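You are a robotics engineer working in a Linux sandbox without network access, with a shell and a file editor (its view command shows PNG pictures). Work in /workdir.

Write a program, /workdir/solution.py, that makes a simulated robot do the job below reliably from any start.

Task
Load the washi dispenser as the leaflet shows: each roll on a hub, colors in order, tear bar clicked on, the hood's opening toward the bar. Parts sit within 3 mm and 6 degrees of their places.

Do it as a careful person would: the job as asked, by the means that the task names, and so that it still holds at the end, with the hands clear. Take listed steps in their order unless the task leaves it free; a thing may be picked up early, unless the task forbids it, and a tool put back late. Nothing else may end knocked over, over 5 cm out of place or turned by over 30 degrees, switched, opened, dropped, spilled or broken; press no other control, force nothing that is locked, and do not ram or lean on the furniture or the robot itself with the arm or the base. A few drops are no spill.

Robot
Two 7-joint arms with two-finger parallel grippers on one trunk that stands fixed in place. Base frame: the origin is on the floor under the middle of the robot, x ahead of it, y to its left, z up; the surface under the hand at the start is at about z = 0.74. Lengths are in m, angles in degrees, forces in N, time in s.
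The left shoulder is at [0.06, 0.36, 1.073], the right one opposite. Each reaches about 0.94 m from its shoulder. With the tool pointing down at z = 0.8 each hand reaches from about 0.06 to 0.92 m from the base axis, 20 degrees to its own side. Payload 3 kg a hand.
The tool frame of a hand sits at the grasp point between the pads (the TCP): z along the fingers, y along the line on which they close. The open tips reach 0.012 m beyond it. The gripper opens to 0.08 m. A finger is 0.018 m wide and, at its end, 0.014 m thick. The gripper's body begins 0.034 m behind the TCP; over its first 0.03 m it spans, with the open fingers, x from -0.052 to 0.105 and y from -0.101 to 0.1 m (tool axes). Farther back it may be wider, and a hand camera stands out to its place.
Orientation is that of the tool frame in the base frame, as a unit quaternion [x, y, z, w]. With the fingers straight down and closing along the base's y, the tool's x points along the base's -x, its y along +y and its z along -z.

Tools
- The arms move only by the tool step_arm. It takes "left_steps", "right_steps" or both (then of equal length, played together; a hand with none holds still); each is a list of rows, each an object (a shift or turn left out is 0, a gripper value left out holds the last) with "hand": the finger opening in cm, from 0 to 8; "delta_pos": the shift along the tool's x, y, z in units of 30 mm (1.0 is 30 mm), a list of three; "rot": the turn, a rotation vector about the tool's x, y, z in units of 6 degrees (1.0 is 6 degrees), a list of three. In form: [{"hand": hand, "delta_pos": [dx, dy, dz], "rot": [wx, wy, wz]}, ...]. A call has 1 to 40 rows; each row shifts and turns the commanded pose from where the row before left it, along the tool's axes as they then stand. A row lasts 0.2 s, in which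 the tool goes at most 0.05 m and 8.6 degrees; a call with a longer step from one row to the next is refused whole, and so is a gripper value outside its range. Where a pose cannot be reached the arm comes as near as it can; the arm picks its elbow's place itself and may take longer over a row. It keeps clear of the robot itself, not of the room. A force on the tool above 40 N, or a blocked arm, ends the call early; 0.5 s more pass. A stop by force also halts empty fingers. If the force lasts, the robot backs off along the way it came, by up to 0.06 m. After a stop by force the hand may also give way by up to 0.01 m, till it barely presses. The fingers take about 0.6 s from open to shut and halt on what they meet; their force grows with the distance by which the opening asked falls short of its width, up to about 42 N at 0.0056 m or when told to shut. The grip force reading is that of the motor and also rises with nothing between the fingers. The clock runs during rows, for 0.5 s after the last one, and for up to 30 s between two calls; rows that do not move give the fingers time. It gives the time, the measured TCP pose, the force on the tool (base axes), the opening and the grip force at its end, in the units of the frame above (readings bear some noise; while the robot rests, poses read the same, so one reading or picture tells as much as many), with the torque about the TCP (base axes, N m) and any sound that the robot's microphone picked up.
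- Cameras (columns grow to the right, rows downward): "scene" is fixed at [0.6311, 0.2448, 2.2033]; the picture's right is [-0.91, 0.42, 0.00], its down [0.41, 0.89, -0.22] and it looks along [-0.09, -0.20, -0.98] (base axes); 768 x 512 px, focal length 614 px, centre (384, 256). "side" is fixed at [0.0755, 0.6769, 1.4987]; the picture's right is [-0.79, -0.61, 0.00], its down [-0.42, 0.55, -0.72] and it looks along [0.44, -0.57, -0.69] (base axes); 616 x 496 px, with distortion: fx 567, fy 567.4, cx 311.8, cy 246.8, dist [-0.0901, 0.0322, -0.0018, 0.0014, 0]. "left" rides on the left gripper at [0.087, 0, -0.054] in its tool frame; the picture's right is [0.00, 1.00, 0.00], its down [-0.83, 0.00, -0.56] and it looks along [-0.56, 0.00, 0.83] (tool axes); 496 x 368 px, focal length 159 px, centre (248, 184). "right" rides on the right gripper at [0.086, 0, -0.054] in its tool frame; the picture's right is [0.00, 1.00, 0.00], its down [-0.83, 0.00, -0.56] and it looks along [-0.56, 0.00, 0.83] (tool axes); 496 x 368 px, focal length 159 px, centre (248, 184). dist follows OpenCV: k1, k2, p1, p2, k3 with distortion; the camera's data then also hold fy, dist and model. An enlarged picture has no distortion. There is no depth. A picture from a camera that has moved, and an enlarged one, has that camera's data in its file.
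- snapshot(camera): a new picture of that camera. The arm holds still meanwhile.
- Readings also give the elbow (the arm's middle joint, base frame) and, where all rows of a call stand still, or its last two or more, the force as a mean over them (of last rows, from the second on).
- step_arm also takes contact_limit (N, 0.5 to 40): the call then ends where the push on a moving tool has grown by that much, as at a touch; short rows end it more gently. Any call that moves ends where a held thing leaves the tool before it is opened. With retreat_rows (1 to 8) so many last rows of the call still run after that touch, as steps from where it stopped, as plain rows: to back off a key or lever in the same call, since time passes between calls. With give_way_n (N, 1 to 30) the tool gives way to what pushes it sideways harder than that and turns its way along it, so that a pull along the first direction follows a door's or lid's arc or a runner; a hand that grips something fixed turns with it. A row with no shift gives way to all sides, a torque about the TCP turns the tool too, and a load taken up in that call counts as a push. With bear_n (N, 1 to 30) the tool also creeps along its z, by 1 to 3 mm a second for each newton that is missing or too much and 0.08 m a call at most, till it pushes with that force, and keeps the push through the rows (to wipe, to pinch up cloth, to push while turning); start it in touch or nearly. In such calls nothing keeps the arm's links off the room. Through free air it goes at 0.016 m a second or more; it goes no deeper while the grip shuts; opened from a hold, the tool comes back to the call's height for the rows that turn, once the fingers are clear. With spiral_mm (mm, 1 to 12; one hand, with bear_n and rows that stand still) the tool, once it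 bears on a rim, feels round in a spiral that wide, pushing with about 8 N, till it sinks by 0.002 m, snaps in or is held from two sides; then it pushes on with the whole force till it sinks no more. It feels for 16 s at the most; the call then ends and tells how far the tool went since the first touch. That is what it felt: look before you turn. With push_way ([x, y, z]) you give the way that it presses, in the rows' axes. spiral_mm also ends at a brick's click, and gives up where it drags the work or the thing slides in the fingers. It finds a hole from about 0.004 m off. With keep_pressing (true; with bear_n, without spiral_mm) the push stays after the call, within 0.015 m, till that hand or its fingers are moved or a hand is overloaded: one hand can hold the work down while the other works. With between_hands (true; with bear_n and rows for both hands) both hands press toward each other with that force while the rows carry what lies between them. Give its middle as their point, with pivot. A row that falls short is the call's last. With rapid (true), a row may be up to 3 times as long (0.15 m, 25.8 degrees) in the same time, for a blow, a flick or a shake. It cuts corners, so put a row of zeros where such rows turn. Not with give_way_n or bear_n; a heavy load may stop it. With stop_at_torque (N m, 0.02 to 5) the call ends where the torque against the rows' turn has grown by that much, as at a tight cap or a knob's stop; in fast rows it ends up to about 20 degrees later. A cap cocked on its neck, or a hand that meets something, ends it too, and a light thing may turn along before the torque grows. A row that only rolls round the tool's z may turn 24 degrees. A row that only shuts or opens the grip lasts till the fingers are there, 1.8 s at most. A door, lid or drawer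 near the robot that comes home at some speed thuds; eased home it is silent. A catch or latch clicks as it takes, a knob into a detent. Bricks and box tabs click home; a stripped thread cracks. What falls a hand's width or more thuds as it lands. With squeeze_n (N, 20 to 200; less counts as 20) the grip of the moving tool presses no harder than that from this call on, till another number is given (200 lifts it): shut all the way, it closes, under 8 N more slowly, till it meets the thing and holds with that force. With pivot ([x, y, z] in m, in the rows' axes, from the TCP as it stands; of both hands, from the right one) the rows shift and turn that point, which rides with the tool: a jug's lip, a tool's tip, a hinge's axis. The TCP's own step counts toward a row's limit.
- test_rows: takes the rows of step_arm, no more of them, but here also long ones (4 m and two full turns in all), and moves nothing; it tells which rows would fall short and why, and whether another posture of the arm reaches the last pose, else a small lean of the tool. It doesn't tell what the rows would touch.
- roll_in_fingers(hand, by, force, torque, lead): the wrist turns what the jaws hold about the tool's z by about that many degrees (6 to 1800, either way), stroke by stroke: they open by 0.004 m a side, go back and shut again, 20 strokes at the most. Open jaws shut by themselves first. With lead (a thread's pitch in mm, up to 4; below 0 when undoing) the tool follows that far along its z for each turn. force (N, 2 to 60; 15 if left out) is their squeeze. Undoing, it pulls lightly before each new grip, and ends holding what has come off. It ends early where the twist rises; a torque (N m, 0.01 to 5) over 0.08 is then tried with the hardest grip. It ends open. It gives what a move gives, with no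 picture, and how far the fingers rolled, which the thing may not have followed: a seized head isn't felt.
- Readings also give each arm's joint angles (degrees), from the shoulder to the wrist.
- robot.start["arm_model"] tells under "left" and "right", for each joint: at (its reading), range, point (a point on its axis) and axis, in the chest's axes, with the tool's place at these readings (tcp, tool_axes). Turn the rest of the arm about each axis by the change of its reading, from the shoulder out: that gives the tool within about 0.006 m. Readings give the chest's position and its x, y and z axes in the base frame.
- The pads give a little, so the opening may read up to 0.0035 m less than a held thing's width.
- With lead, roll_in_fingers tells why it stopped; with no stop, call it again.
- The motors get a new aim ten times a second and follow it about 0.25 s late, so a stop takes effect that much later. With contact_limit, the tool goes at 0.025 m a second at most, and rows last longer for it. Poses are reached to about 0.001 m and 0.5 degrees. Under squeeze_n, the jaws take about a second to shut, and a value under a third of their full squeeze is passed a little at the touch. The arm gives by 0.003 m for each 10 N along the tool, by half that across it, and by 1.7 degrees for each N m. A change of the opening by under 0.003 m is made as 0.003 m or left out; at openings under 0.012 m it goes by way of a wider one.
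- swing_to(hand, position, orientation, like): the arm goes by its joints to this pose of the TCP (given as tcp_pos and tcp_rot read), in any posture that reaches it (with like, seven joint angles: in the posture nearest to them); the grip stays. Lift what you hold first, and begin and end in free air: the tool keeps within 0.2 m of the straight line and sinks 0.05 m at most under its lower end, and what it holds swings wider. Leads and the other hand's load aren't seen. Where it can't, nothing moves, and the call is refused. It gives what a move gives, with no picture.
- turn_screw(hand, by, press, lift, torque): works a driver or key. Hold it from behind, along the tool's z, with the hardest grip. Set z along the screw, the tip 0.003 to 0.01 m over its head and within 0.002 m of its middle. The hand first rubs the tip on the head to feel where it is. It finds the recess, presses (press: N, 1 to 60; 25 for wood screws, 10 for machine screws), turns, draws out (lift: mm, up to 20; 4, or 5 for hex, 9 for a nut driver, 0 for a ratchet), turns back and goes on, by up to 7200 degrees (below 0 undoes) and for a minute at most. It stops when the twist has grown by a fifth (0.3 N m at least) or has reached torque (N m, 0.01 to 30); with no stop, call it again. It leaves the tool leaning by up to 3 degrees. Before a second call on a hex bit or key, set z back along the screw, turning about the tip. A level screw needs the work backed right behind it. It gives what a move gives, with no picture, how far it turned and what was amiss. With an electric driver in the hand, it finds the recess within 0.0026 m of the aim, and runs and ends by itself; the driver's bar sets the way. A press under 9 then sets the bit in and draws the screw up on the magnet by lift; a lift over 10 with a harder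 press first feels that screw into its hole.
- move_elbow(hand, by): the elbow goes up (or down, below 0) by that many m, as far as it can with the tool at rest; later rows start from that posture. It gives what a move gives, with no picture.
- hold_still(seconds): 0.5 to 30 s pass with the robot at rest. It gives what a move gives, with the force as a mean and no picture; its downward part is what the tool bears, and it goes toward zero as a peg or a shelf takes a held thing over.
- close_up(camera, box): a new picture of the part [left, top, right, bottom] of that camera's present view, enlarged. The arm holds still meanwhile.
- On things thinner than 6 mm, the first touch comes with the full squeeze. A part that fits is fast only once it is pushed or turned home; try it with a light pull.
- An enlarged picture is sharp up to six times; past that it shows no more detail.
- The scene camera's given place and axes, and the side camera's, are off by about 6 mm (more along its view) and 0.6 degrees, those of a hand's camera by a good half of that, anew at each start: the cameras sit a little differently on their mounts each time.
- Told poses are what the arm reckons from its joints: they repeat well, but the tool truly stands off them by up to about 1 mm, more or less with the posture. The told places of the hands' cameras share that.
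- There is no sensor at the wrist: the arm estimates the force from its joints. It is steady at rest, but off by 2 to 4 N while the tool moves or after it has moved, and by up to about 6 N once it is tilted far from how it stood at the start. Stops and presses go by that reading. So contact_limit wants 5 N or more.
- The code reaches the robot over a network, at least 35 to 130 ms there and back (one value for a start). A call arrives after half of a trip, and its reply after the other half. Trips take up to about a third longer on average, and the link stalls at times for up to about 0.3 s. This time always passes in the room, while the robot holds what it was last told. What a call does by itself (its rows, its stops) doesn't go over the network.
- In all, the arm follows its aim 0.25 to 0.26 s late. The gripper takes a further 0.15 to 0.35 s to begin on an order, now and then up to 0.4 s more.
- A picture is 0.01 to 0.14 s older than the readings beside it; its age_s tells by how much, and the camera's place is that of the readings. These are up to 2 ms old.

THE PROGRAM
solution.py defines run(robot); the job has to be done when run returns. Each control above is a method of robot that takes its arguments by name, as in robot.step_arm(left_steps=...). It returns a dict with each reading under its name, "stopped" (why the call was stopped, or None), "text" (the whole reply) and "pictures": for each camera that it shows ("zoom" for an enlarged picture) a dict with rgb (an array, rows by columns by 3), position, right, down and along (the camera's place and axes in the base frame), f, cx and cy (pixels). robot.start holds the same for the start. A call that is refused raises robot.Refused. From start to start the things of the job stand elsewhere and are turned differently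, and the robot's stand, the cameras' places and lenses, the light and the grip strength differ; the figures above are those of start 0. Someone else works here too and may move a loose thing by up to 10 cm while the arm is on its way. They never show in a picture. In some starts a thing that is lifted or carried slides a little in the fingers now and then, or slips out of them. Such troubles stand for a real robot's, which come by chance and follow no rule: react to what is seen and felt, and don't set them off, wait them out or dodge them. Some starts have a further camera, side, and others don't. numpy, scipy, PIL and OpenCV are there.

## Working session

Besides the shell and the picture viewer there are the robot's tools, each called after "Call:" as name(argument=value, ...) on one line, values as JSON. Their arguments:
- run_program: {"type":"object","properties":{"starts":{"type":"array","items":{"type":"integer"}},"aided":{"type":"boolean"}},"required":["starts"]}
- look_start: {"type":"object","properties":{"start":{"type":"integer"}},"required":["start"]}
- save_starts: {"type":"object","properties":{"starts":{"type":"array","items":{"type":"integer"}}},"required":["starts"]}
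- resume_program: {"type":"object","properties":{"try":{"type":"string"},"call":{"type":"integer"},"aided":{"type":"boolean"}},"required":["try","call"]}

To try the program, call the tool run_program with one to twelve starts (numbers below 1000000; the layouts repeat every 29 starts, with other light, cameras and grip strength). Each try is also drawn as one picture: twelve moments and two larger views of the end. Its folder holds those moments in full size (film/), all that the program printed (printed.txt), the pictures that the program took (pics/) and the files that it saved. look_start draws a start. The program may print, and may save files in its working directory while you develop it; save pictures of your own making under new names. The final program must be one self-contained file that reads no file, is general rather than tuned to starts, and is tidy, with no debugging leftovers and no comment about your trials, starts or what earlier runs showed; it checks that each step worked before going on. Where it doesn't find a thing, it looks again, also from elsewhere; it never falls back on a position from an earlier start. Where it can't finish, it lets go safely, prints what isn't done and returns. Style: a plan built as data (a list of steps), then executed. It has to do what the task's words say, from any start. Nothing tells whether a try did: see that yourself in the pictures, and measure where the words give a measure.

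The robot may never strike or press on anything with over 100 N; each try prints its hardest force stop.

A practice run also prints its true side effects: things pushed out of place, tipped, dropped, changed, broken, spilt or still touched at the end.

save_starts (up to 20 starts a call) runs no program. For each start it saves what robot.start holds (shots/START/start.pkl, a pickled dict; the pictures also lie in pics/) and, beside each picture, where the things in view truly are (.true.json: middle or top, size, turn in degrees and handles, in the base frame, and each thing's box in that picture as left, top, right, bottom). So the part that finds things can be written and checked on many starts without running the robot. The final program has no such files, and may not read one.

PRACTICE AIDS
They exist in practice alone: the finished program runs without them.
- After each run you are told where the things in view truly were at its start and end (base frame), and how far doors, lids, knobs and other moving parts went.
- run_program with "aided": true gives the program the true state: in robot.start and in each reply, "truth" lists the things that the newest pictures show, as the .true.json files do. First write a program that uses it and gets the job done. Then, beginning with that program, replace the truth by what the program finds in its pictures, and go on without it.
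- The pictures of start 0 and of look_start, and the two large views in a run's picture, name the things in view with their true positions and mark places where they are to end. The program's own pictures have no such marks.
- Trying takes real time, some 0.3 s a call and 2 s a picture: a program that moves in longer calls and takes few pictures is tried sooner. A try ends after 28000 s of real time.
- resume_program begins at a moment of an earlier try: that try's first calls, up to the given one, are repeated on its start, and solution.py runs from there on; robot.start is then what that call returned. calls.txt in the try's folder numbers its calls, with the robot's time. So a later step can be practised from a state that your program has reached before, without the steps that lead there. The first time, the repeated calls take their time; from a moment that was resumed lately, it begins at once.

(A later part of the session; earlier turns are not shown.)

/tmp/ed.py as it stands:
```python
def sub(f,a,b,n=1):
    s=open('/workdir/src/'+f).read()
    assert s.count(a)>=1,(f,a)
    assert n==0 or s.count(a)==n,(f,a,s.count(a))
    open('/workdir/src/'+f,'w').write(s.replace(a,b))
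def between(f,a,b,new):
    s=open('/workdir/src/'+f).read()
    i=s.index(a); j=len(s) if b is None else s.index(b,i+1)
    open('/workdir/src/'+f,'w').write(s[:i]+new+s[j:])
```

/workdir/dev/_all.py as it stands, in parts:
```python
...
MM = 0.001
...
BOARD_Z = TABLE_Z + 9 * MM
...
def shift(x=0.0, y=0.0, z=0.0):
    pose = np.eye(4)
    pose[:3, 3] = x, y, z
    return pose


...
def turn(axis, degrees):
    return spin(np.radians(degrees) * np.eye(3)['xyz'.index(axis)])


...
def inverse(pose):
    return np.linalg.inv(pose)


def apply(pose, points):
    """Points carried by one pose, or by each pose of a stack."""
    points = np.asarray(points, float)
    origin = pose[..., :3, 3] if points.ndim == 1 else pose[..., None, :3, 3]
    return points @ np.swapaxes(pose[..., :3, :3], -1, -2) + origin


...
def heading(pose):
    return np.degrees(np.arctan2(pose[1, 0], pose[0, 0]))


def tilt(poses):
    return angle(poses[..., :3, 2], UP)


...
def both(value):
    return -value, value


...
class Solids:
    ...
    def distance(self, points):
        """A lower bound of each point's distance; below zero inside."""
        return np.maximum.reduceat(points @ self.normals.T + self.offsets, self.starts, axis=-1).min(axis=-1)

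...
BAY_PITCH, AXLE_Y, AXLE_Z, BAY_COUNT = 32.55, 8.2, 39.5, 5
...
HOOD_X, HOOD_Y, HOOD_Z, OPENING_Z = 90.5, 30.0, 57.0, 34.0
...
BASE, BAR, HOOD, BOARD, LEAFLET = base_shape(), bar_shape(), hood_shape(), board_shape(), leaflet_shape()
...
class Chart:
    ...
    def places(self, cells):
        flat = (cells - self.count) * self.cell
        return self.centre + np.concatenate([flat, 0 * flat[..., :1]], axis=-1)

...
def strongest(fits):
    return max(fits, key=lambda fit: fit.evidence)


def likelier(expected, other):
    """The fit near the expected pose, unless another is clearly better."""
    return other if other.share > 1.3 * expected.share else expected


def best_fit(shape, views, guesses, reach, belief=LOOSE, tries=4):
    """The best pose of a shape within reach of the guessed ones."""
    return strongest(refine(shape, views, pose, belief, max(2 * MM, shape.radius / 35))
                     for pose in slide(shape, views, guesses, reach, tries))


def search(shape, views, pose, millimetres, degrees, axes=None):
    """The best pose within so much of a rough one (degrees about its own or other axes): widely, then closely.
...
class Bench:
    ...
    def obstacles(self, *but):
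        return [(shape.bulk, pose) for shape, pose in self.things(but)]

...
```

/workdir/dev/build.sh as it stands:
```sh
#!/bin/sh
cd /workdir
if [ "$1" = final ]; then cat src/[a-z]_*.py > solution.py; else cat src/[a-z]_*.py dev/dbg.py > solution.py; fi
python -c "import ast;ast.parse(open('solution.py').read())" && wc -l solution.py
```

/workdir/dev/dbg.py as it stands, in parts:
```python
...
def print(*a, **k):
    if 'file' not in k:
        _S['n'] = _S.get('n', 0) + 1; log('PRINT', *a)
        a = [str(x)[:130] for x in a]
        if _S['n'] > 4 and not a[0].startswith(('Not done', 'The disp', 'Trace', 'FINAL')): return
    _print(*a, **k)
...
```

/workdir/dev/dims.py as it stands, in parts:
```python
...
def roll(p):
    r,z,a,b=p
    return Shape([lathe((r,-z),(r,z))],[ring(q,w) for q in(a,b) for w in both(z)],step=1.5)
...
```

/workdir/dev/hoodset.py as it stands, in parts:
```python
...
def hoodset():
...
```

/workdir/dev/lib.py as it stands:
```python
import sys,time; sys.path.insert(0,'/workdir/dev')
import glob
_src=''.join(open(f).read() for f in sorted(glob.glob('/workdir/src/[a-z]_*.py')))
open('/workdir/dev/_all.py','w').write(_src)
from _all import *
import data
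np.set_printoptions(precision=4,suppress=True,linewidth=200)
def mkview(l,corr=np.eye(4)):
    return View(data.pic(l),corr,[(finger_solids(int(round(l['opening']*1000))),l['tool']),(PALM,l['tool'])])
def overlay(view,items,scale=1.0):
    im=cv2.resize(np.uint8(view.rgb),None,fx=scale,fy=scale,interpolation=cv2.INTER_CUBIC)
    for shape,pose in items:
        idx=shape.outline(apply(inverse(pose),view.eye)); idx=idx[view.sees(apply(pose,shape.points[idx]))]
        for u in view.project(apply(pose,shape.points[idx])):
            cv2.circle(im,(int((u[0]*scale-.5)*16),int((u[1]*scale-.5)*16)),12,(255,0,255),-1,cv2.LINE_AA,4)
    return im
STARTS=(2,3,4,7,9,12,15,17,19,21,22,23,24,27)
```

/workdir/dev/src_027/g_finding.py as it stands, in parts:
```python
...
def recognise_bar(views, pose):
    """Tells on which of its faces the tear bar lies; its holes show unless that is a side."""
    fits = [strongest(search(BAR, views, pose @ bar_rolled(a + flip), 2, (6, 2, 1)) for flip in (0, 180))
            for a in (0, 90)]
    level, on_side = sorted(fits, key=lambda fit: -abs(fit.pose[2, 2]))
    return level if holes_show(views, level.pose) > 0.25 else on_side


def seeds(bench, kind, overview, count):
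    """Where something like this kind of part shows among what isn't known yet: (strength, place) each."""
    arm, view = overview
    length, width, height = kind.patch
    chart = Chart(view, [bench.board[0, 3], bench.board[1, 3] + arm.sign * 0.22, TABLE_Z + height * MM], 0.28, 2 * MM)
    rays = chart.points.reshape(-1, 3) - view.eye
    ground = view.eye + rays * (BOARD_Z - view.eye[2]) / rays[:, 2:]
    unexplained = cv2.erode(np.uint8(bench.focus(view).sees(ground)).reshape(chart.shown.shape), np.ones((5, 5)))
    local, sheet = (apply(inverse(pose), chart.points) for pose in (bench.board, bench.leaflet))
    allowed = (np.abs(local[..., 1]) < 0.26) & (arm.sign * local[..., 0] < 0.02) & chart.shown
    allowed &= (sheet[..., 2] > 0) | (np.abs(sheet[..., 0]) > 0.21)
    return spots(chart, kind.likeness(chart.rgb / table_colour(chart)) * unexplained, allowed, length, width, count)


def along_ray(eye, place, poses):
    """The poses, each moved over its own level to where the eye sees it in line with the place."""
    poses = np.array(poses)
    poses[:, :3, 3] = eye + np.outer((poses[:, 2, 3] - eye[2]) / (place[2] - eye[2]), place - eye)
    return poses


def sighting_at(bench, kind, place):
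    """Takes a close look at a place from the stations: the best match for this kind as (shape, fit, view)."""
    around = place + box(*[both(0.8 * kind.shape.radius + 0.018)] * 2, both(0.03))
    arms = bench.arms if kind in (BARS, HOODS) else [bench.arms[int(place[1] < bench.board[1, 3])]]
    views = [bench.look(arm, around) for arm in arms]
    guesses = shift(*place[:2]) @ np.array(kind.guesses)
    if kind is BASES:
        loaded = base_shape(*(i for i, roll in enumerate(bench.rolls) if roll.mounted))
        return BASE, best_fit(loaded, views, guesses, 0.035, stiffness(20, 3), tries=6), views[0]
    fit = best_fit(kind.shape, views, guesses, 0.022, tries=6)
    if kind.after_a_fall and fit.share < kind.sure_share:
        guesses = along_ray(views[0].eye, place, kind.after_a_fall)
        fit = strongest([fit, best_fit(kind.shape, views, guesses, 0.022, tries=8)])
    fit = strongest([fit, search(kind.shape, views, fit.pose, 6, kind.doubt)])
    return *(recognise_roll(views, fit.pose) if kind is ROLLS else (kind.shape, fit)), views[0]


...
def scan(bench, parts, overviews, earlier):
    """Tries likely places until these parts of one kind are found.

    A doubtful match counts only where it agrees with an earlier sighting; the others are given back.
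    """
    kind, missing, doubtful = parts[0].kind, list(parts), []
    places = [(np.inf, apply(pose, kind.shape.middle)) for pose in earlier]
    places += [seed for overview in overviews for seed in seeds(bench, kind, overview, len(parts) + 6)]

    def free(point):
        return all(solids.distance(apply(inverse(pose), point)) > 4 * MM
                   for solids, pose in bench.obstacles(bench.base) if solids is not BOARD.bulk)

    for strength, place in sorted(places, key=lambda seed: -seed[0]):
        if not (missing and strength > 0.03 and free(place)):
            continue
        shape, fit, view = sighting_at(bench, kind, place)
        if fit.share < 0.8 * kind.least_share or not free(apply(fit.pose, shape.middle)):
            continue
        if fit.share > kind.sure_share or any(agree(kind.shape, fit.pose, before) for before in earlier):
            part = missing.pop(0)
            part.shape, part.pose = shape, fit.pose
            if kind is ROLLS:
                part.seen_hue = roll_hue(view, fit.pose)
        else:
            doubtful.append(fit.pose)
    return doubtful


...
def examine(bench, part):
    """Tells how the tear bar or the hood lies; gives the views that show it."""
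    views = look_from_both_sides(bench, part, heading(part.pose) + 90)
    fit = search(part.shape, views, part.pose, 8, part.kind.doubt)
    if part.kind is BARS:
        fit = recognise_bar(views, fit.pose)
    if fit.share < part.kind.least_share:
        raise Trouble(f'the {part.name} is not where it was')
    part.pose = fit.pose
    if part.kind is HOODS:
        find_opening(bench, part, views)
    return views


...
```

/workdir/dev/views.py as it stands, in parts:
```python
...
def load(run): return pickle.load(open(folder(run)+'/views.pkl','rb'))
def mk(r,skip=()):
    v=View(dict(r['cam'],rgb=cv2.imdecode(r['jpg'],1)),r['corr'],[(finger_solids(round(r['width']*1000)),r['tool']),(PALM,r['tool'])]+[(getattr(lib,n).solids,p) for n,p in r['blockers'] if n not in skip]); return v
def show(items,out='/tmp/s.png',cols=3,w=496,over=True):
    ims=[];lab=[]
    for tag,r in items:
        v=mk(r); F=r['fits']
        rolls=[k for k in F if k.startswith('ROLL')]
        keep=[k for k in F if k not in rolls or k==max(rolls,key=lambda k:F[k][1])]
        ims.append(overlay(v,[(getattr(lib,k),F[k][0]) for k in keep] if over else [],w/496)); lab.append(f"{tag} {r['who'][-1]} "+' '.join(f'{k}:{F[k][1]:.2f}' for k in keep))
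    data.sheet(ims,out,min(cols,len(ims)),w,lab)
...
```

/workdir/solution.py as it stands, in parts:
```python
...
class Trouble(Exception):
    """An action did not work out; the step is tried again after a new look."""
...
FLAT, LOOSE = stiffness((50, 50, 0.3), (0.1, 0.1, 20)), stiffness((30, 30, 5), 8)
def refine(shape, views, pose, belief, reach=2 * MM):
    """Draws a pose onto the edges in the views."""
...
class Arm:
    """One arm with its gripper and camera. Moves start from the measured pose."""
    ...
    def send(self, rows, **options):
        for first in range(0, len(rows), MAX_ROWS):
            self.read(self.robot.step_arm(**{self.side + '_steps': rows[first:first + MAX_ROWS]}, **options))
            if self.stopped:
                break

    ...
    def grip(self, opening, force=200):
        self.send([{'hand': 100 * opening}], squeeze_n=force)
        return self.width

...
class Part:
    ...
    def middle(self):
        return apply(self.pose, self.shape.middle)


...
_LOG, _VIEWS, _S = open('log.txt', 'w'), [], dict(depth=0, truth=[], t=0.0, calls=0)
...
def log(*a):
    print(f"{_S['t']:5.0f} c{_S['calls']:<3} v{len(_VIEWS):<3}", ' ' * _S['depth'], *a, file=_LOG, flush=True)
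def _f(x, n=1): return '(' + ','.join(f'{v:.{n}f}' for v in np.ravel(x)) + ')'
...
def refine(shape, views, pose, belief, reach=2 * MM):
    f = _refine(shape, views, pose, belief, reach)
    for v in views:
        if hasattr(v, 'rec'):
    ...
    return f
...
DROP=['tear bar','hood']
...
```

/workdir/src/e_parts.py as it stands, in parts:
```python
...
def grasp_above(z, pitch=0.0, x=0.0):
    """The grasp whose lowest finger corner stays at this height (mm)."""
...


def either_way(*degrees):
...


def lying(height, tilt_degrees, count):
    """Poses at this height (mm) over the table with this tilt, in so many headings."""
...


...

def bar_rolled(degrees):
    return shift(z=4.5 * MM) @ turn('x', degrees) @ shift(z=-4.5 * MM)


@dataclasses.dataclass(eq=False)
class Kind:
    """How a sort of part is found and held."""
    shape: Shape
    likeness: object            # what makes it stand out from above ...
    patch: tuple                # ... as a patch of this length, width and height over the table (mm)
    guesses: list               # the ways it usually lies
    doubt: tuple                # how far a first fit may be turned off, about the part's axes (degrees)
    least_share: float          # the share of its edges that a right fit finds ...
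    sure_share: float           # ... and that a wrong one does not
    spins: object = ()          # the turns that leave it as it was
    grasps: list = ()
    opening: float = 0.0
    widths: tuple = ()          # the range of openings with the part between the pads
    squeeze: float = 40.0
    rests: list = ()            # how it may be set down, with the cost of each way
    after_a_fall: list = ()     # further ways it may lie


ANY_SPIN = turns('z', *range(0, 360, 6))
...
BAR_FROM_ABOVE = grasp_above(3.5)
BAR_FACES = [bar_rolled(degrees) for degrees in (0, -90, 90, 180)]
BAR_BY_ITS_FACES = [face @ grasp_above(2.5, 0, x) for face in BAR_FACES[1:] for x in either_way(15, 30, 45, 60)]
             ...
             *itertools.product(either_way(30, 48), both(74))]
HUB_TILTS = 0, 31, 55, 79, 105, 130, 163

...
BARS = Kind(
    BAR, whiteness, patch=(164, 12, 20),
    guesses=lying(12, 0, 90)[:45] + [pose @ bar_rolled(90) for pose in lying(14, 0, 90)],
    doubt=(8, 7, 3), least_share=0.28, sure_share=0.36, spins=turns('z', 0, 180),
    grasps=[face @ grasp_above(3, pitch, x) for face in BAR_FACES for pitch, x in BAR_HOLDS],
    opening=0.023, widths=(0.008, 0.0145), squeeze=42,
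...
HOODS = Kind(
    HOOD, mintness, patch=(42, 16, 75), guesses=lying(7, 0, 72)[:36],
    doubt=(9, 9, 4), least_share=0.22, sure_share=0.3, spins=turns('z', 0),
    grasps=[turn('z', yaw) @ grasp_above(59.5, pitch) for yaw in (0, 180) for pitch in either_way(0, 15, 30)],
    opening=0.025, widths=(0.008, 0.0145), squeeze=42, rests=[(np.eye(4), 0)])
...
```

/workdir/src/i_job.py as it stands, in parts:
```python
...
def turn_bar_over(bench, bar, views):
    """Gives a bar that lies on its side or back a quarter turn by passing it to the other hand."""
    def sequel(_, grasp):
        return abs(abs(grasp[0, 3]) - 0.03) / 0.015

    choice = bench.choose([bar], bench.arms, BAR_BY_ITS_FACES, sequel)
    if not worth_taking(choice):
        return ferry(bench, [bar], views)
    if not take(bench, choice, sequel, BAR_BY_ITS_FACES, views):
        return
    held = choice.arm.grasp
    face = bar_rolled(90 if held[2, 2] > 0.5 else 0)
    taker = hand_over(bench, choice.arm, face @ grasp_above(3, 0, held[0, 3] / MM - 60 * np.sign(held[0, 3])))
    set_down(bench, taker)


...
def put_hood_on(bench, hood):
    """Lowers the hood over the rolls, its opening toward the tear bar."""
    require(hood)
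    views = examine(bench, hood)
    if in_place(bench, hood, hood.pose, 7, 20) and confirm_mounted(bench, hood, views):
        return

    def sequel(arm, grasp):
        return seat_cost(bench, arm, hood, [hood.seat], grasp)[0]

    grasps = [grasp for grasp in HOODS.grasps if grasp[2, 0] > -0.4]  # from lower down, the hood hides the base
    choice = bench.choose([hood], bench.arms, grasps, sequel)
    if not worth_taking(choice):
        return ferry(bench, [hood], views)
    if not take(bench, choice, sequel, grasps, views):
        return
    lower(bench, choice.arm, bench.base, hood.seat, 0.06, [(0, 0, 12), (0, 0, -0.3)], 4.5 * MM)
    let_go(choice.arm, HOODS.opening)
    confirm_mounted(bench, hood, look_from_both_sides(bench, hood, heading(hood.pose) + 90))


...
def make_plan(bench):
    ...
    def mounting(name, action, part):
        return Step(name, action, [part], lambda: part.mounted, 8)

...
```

```bash
cd /workdir; cat > /tmp/t.py <<'EOF'
import sys; sys.path.insert(0,'/workdir/dev')
from views import *
items=[]
for s,v0 in (86,197),(87,170),(90,176):
    V=load(f'028_start{s}')
    print(s,[(i+1,V[i]['who'][-1][:5],V[i]['side'][0],{k:round(f[1],2) for k,f in V[i]['fits'].items()}) for i in range(v0,v0+9)])
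    print([ (t['name'],np.round(t['centre'],3),t['tilt'],t['yaw']) for t in V[v0]['truth'] if 'hood' in t['name'] or 'base' in t['name']])
    items+=[(f'{s}:{i+1}',V[i]) for i in (v0,v0+1,v0+2)]
show(items,cols=3,w=496,over=False)
EOF
python /tmp/t.py
```

```text
86 [(198, 'overl', 'l', {'BOARD': np.float64(0.37)}), (199, 'overl', 'r', {'BOARD': np.float64(0.37)}), (200, 'sight', 'r', {'BASE': np.float64(0.25)}), (201, 'sight', 'l', {'HOOD': np.float64(0.1)}), (202, 'sight', 'r', {'HOOD': np.float64(0.1)}), (203, 'sight', 'l', {'HOOD': np.float64(0.2)}), (204, 'sight', 'r', {'HOOD': np.float64(0.2)}), (205, 'sight', 'l', {'HOOD': np.float64(0.11)}), (206, 'sight', 'r', {'HOOD': np.float64(0.11)})]
[('dispenser base', array([ 0.652, -0.073,  0.773]), 0, -89.0), ('dispenser hood', array([ 0.659, -0.09 ,  0.815]), 12, -88.0)]
87 [(171, 'overl', 'l', {'BOARD': np.float64(0.44)}), (172, 'overl', 'r', {'BOARD': np.float64(0.44)}), (173, 'sight', 'r', {'BASE': np.float64(0.24)}), (174, 'sight', 'l', {'HOOD': np.float64(0.15)}), (175, 'sight', 'r', {'HOOD': np.float64(0.15)}), (176, 'sight', 'l', {'HOOD': np.float64(0.14)}), (177, 'sight', 'r', {'HOOD': np.float64(0.14)}), (178, 'sight', 'l', {'HOOD': np.float64(0.12)}), (179, 'sight', 'r', {'HOOD': np.float64(0.12)})]
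[('dispenser base', array([0.508, 0.014, 0.773]), 0, 153.0), ('dispenser hood', array([0.505, 0.007, 0.797]), 0, 153.0)]
90 [(177, 'overl', 'l', {'BOARD': np.float64(0.48)}), (178, 'overl', 'r', {'BOARD': np.float64(0.48)}), (179, 'sight', 'r', {'BASE': np.float64(0.43)}), (180, 'sight', 'l', {'HOOD': np.float64(0.23)}), (181, 'sight', 'r', {'HOOD': np.float64(0.23)}), (182, 'sight', 'l', {'HOOD': np.float64(0.2)}), (183, 'sight', 'r', {'HOOD': np.float64(0.2)}), (184, 'sight', 'l', {'HOOD': np.float64(0.14)}), (185, 'sight', 'r', {'HOOD': np.float64(0.14)})]
[('dispenser base', array([ 0.475, -0.162,  0.773]), 0, -174.0), ('dispenser hood', array([0.581, 0.037, 0.779]), 90, 160.0)]
```

View /tmp/s.png

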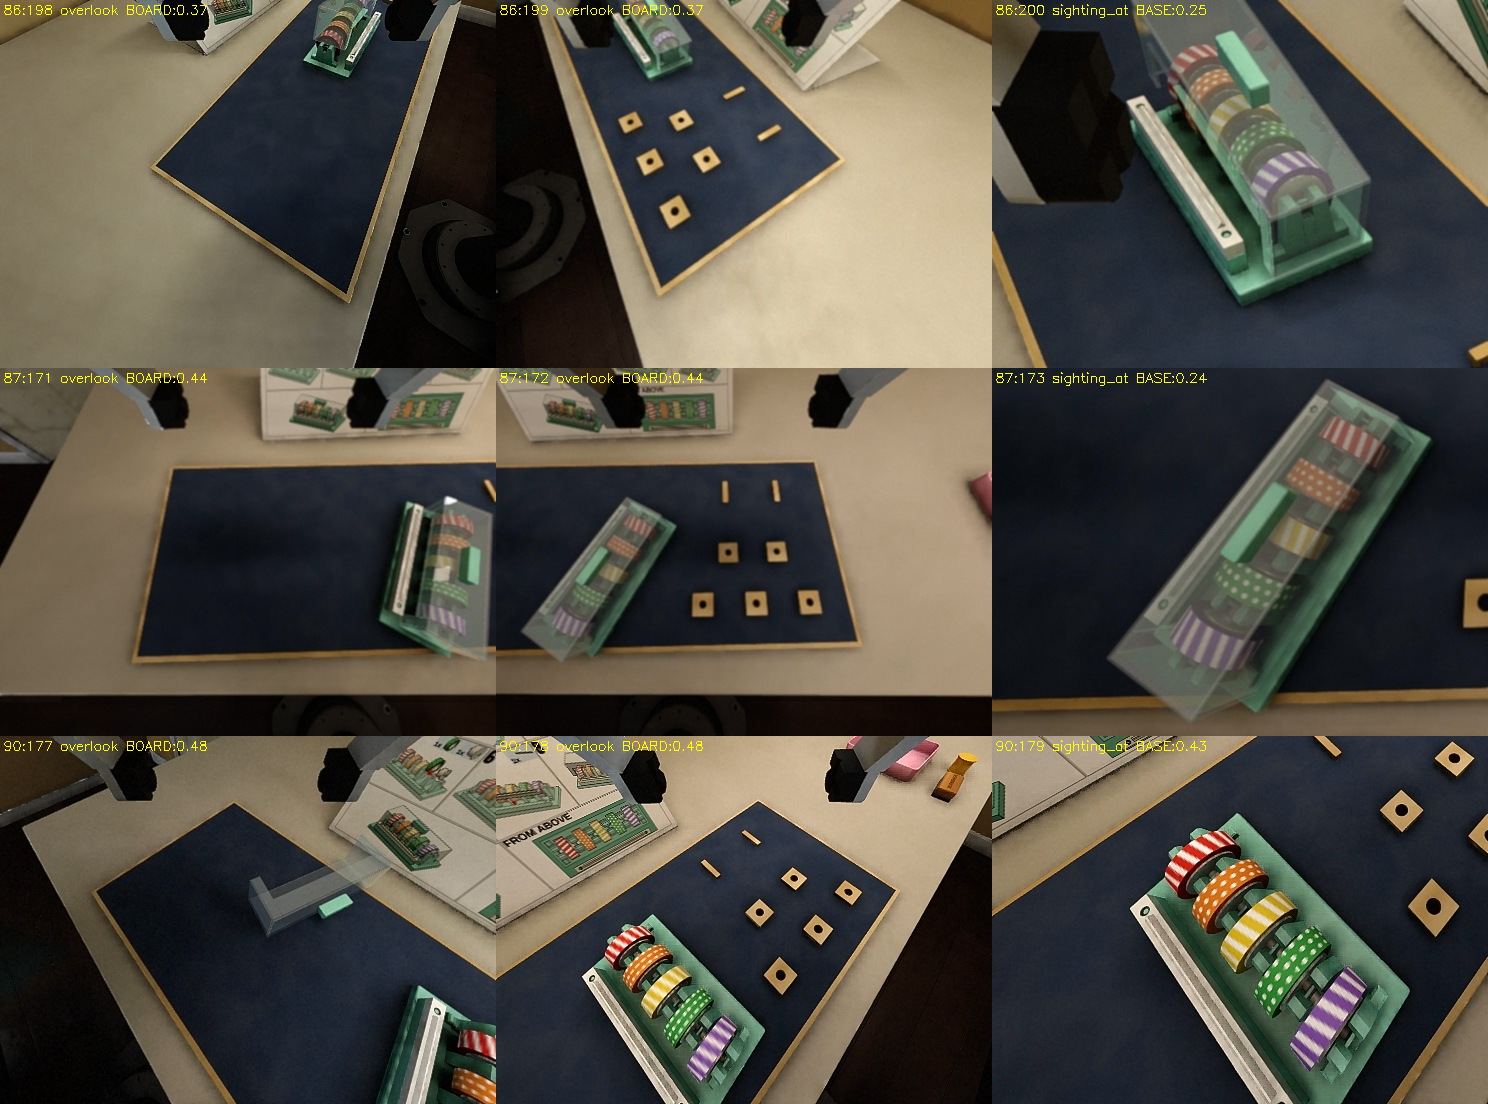

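```bash
cd /workdir; cat > /tmp/e.py <<'EOF'
import sys; sys.path.insert(0,'/workdir/dev')
from ed import *
sub('e_parts.py', """def bar_rolled(degrees):
    return shift(z=4.5 * MM) @ turn('x', degrees) @ shift(z=-4.5 * MM)
""", """def rolled(degrees, z):
    \"\"\"The turn of a long part about its middle line, which runs at this height (mm).\"\"\"
    return shift(z=z * MM) @ turn('x', degrees) @ shift(z=-z * MM)
""")
sub('e_parts.py', "BAR_FACES = [bar_rolled(degrees) for degrees in (0, -90, 90, 180)]", "BAR_FACES = [rolled(degrees, 4.5) for degrees in (0, -90, 90, 180)]")
sub('e_parts.py', "[pose @ bar_rolled(90) for pose in lying(14, 0, 90)]", "[pose @ rolled(90, 4.5) for pose in lying(14, 0, 90)]")
sub('g_finding.py', "pose @ bar_rolled(a + flip)", "pose @ rolled(a + flip, 4.5)")
sub('i_job.py', "face = bar_rolled(90 if held[2, 2] > 0.5 else 0)", "face = rolled(90 if held[2, 2] > 0.5 else 0, 4.5)")
sub('e_parts.py', """    after_a_fall: list = ()     # further ways it may lie
""", """    after_a_fall: list = ()     # further ways it may lie
    landmark: tuple = (0, 0, 0)  # the place of its patch in its own frame
""")
sub('e_parts.py', """HUB_TILTS = 0,""", """HOOD_ACROSS = [turn('z', yaw) @ grasp_above(59.5, pitch) for yaw in (0, 180) for pitch in either_way(0, 15, 30)]
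HOOD_LENGTHWISE = [turn('z', yaw) @ grasp_above(59.5, pitch) for yaw in both(90) for pitch in both(45)]
HUB_TILTS = 0,""")
between('e_parts.py', "    grasps=[turn('z', yaw) @ grasp_above(59.5, pitch) for yaw in (0, 180) for pitch in either_way(0, 15, 30)],", "\n\n@dataclasses.dataclass(eq=False)\nclass Part", """    grasps=HOOD_ACROSS + HOOD_LENGTHWISE, opening=0.056, widths=(0.008, 0.045), squeeze=42,
    rests=[(np.eye(4), 0)], landmark=(0, 0, 65 * MM),
    after_a_fall=lying(39, 90, 72) + [pose @ turn('y', slope) for height, lean, slope in
                                      ((21, 0, 0), (38, 0, 11), (38, 20, 0), (58, 0, 0), (58, 20, 0), (45, 0, 22))
                                      for pose in lying(height, lean, 60)])
""")
between('g_finding.py', 'def along_ray', 'def sighting_at', '''def along_ray(eye, place, poses, landmark):
    """The poses, each moved over its own level to where the eye sees its landmark in line with the place."""
    poses = np.array(poses)
    marks = apply(poses, landmark)
    poses[:, :3, 3] += eye + np.outer((marks[:, 2] - eye[2]) / (place[2] - eye[2]), place - eye) - marks
    return poses


''')
sub('g_finding.py', """        guesses = along_ray(views[0].eye, place, kind.after_a_fall)
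        fit = strongest([fit, best_fit(kind.shape, views, guesses, 0.022, tries=8)])
""", """        guesses = along_ray(views[0].eye, place, kind.after_a_fall, kind.landmark)
        fit = strongest([fit, best_fit(kind.shape, views, guesses, max(0.022, kind.shape.radius / 2), tries=8)])
""")
sub('g_finding.py', """    places += [seed for overview in overviews for seed in seeds(bench, kind, overview, len(parts) + 6)]

    def free(point):
        return all(solids.distance(apply(inverse(pose), point)) > 4 * MM
                   for solids, pose in bench.obstacles(bench.base) if solids is not BOARD.bulk)

    for strength, place in sorted(places, key=lambda seed: -seed[0]):
        if not (missing and strength > 0.03 and free(place)):
""", """    places += [seed for overview in overviews for seed in seeds(bench, kind, overview, len(parts) + 6)]
    if kind in (BARS, HOODS) and all(roll.mounted for roll in bench.rolls):
        places.append((0.1, apply(bench.base.pose @ parts[0].seat, kind.landmark)))

    def free(point):
        covered = [roll for roll in bench.rolls if roll.mounted and kind is HOODS]
        return all(solids.distance(apply(inverse(pose), point)) > 4 * MM
                   for solids, pose in bench.obstacles(bench.base, *covered) if solids is not BOARD.bulk)

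    for strength, place in sorted(places, key=lambda seed: -seed[0]):
        if not (missing and strength > 0.03 and free(place)):
""")
sub('g_finding.py', """def seeds(bench""", '''def recognise_hood(views, fit):
    """Tells whether the hood lies as it seemed to, or rolled over by a quarter turn."""
    others = [search(HOOD, views, fit.pose @ rolled(degrees, HOOD_Z / 2), 8, HOODS.doubt) for degrees in both(90)]
    return likelier(fit, strongest(others))


def seeds(bench''')
sub('g_finding.py', """    if part.kind is BARS:
        fit = recognise_bar(views, fit.pose)
""", """    fit = recognise_bar(views, fit.pose) if part.kind is BARS else recognise_hood(views, fit)
""")
sub('g_finding.py', """    if part.kind is HOODS:
        find_opening""", """    if part.kind is HOODS and tilt(part.pose) < 45:
        find_opening""")
sub('i_job.py', "for grasp in HOODS.grasps if grasp[2, 0] > -0.4]", "for grasp in HOOD_ACROSS if grasp[2, 0] > -0.4]")
sub('i_job.py', "lambda: part.mounted, 8)", "lambda: part.mounted, 12)")
EOF
python /tmp/e.py; dev/build.sh; cat dev/hoodset.py | head -30
cat > /tmp/t.py <<'EOF'
import sys; sys.path.insert(0,'/workdir/dev')
from views import *
import time
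for s,idx,pl in (86,(199,200),None),(87,(171,173),None),(88,None,None),(90,(180,181),1):
    V=load(f'028_start{s}')
    if idx is None: continue
    T={t['name'].split()[-1]:t for i in idx for t in V[i-1]['truth']}
    views=[mk(V[i-1],skip=('BASE','ROLL_ON_HUB','BAR') if pl is None else ()) for i in idx]
    if pl is None:
        base=shift(*T['base']['centre'][:2],BOARD_Z)@turn('z',T['base']['yaw']); place=apply(base@shift(0,AXLE_Y*MM,11.7*MM),HOODS.landmark)
    else: place=np.array([0.575,0.012,0.779])
    t0=time.time()
    f0=best_fit(HOOD,views,shift(*place[:2])@np.array(HOODS.guesses),0.022,tries=6)
    f=best_fit(HOOD,views,along_ray(views[0].eye,place,HOODS.after_a_fall,HOODS.landmark),0.051,tries=8)
    f=strongest([f0,f]); f=strongest([f,search(HOOD,views,f.pose,6,HOODS.doubt)])
    print(s,round(f0.share,2),round(f.share,2),((apply(f.pose,HOOD.middle)-T['hood']['centre'])*1000).round(1),round(tilt(f.pose)),round(heading(f.pose)),T['hood']['tilt'],T['hood']['yaw'],round(time.time()-t0))
V=load('028_start90')
for idx in (196,197),(204,205),(214,215):
    views=[mk(V[i-1]) for i in idx]; p=V[idx[1]-1]['fits']['HOOD'][0]; T=[t for t in V[idx[0]-1]['truth'] if 'hood' in t['name']][0]
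    f0=search(HOOD,views,p,8,HOODS.doubt); f=recognise_hood(views,f0)
    print(idx,round(f0.share,2),round(f.share,2),((apply(f.pose,HOOD.middle)-T['centre'])*1000).round(1),round(tilt(f.pose)),round(heading(f.pose)))
EOF
python /tmp/t.py
```

```text
2104 solution.py
import sys,re,os; sys.path.insert(0,'/workdir/dev')
from views import *
def hoodset():
    c='/tmp/hoodset.pkl'; D=pickle.load(open(c,'rb')) if os.path.exists(c) else {}
    for f in sorted(glob.glob('/workdir/runs/0[23]*_start*/log.txt')):
        r=f.split('/')[-2]
        if r in D: continue
        D[r]=[]; V=None
        for l in open(f):
            m=re.search(r' v(\d+) +examine .*hood HOOD.* Y(\S+) ',l)
            if m:
                V=V or load(r); i=int(m[1]); recs=V[i-2:i]; pose=recs[1]['fits']['HOOD'][0]
                if abs(wrap(heading(pose)-float(m[2])))>90: pose=pose@turn('z',180)
                D[r].append((recs,pose))
    pickle.dump(D,open(c,'wb')); return [(r,*x) for r in D for x in D[r]]
86 0.21 0.42 [ 1.6 -0.1 -1. ] 12 -89 12 -88.0 2
87 0.25 0.4 [-0.  -0.1  0.8] 0 153 0 153.0 2
90 0.13 0.39 [ 0.3 -0.2  0.5] 93 -20 90 160.0 2
(196, 197) 0.24 0.39 [-0.1 -0.3  0.2] 89 -20
(204, 205) 0.27 0.4 [-0.  -0.2  0. ] 90 160
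(214, 215) 0.26 0.36 [-0.2 -0.5  0. ] 90 -20
```

```bash
cd /workdir; cat > /tmp/t.py <<'EOF'
import sys; sys.path.insert(0,'/workdir/dev')
from hoodset import *
out=[]
for r,recs,pose in hoodset():
    if r=='028_start90': continue
    views=[mk(x) for x in recs]
    f0=refine(HOOD,views,pose,LOOSE)
    o=strongest([search(HOOD,views,f0.pose@rolled(d,HOOD_Z/2),8,HOODS.doubt) for d in (-90,90)])
    out.append((round(o.share/f0.share,2),round(f0.share,2),r))
out.sort(reverse=True); print(len(out),out[:8])
EOF
timeout 560 python /tmp/t.py
cat > dev/drop.py <<'EOF'
# practice only: let go of a part while it is carried toward the base
_seed = None
_PENDING = {}
_vant = vantage
def vantage(bench, arm, fixture, seat, height):
    global _seed
    r = _vant(bench, arm, fixture, seat, height)
    if _seed is None:
        _seed = np.random.default_rng(int(abs(bench.base.pose[0, 3] * 1e3)) + int(abs(bench.base.pose[1, 3] * 1e3)) // 20 + SALT)
        for k in DROP: _PENDING.setdefault(k, []).append(_seed.uniform(*SPAN))
    key = arm.load.name
    if _PENDING.get(key) and fixture is bench.base: _S['drop'] = _PENDING[key].pop()
    return r
_move = Arm.move
def _move2(self, *path, opening=None):
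    if self.load and _S.get('drop') is not None:
        if _S['drop'] > 1: _S['drop'] = (_S['drop'] - 1) * 2
        else:
            rows = self.rows(path, 0.03, 8.0); k = max(int(len(rows) * _S.pop('drop')), 1)
            w = self.width
            rows[max(k - 3, 0)]['hand'] = 100 * (w + 0.012)
            self.send(rows[:k + 3]); self.grip(0)
            log('DROPPED', self.load.name, _f(self.load.middle(), 3))
            raise Trouble('practice drop')
    return _move(self, *path, opening=opening)
Arm.move = _move2
EOF
dev/build.sh; (echo "DROP=['tear bar','hood','hood']; SALT=1; SPAN=(0.3,1.1)"; cat dev/drop.py) >> solution.py
```

```text
2104 solution.pyTraceback (most recent call last):
  File "/tmp/t.py", line 4, in <module>
    for r,recs,pose in hoodset():
                       ~~~~~~~^^
  File "/workdir/dev/hoodset.py", line 12, in hoodset
    V=V or load(r); i=int(m[1]); recs=V[i-2:i]; pose=recs[1]['fits']['HOOD'][0]
                                                     ~~~~~~~~~~~~~~~^^^^^^^^
KeyError: 'HOOD'
```

```bash
cd /workdir; sed -i "s/        if r in D: continue/        if r in D or r=='028_start90': continue/; s/recs=V\[i-2:i\]; pose=recs\[1\]\['fits'\]\['HOOD'\]\[0\]/recs=V[i-2:i]; pose=[x['fits']['HOOD'][0] for x in V[i-6:i] if 'HOOD' in x['fits']][-1]/" dev/hoodset.py; timeout 570 python /tmp/t.py
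```

```text
Traceback (most recent call last):
  File "/tmp/t.py", line 9, in <module>
    out.append((round(o.share/f0.share,2),round(f0.share,2),r))
                      ~~~~~~~^~~~~~~~~
ZeroDivisionError: float division by zero
```

```bash
cd /workdir; sed -i "s/o.share\/f0.share/o.share\/max(f0.share,1e-3)/; s/    if r=='028_start90': continue/    if r<'024': continue/" /tmp/t.py; timeout 570 python /tmp/t.py
```

```text
33 [(np.float64(1.04), np.float64(0.33), '024_start59'), (np.float64(0.97), np.float64(0.36), '026_start96'), (np.float64(0.95), np.float64(0.36), '028_start89'), (np.float64(0.93), np.float64(0.37), '028_start89'), (np.float64(0.92), np.float64(0.41), '026_start77'), (np.float64(0.89), np.float64(0.45), '026_start83'), (np.float64(0.89), np.float64(0.39), '026_start70'), (np.float64(0.89), np.float64(0.36), '026_start75')]
```

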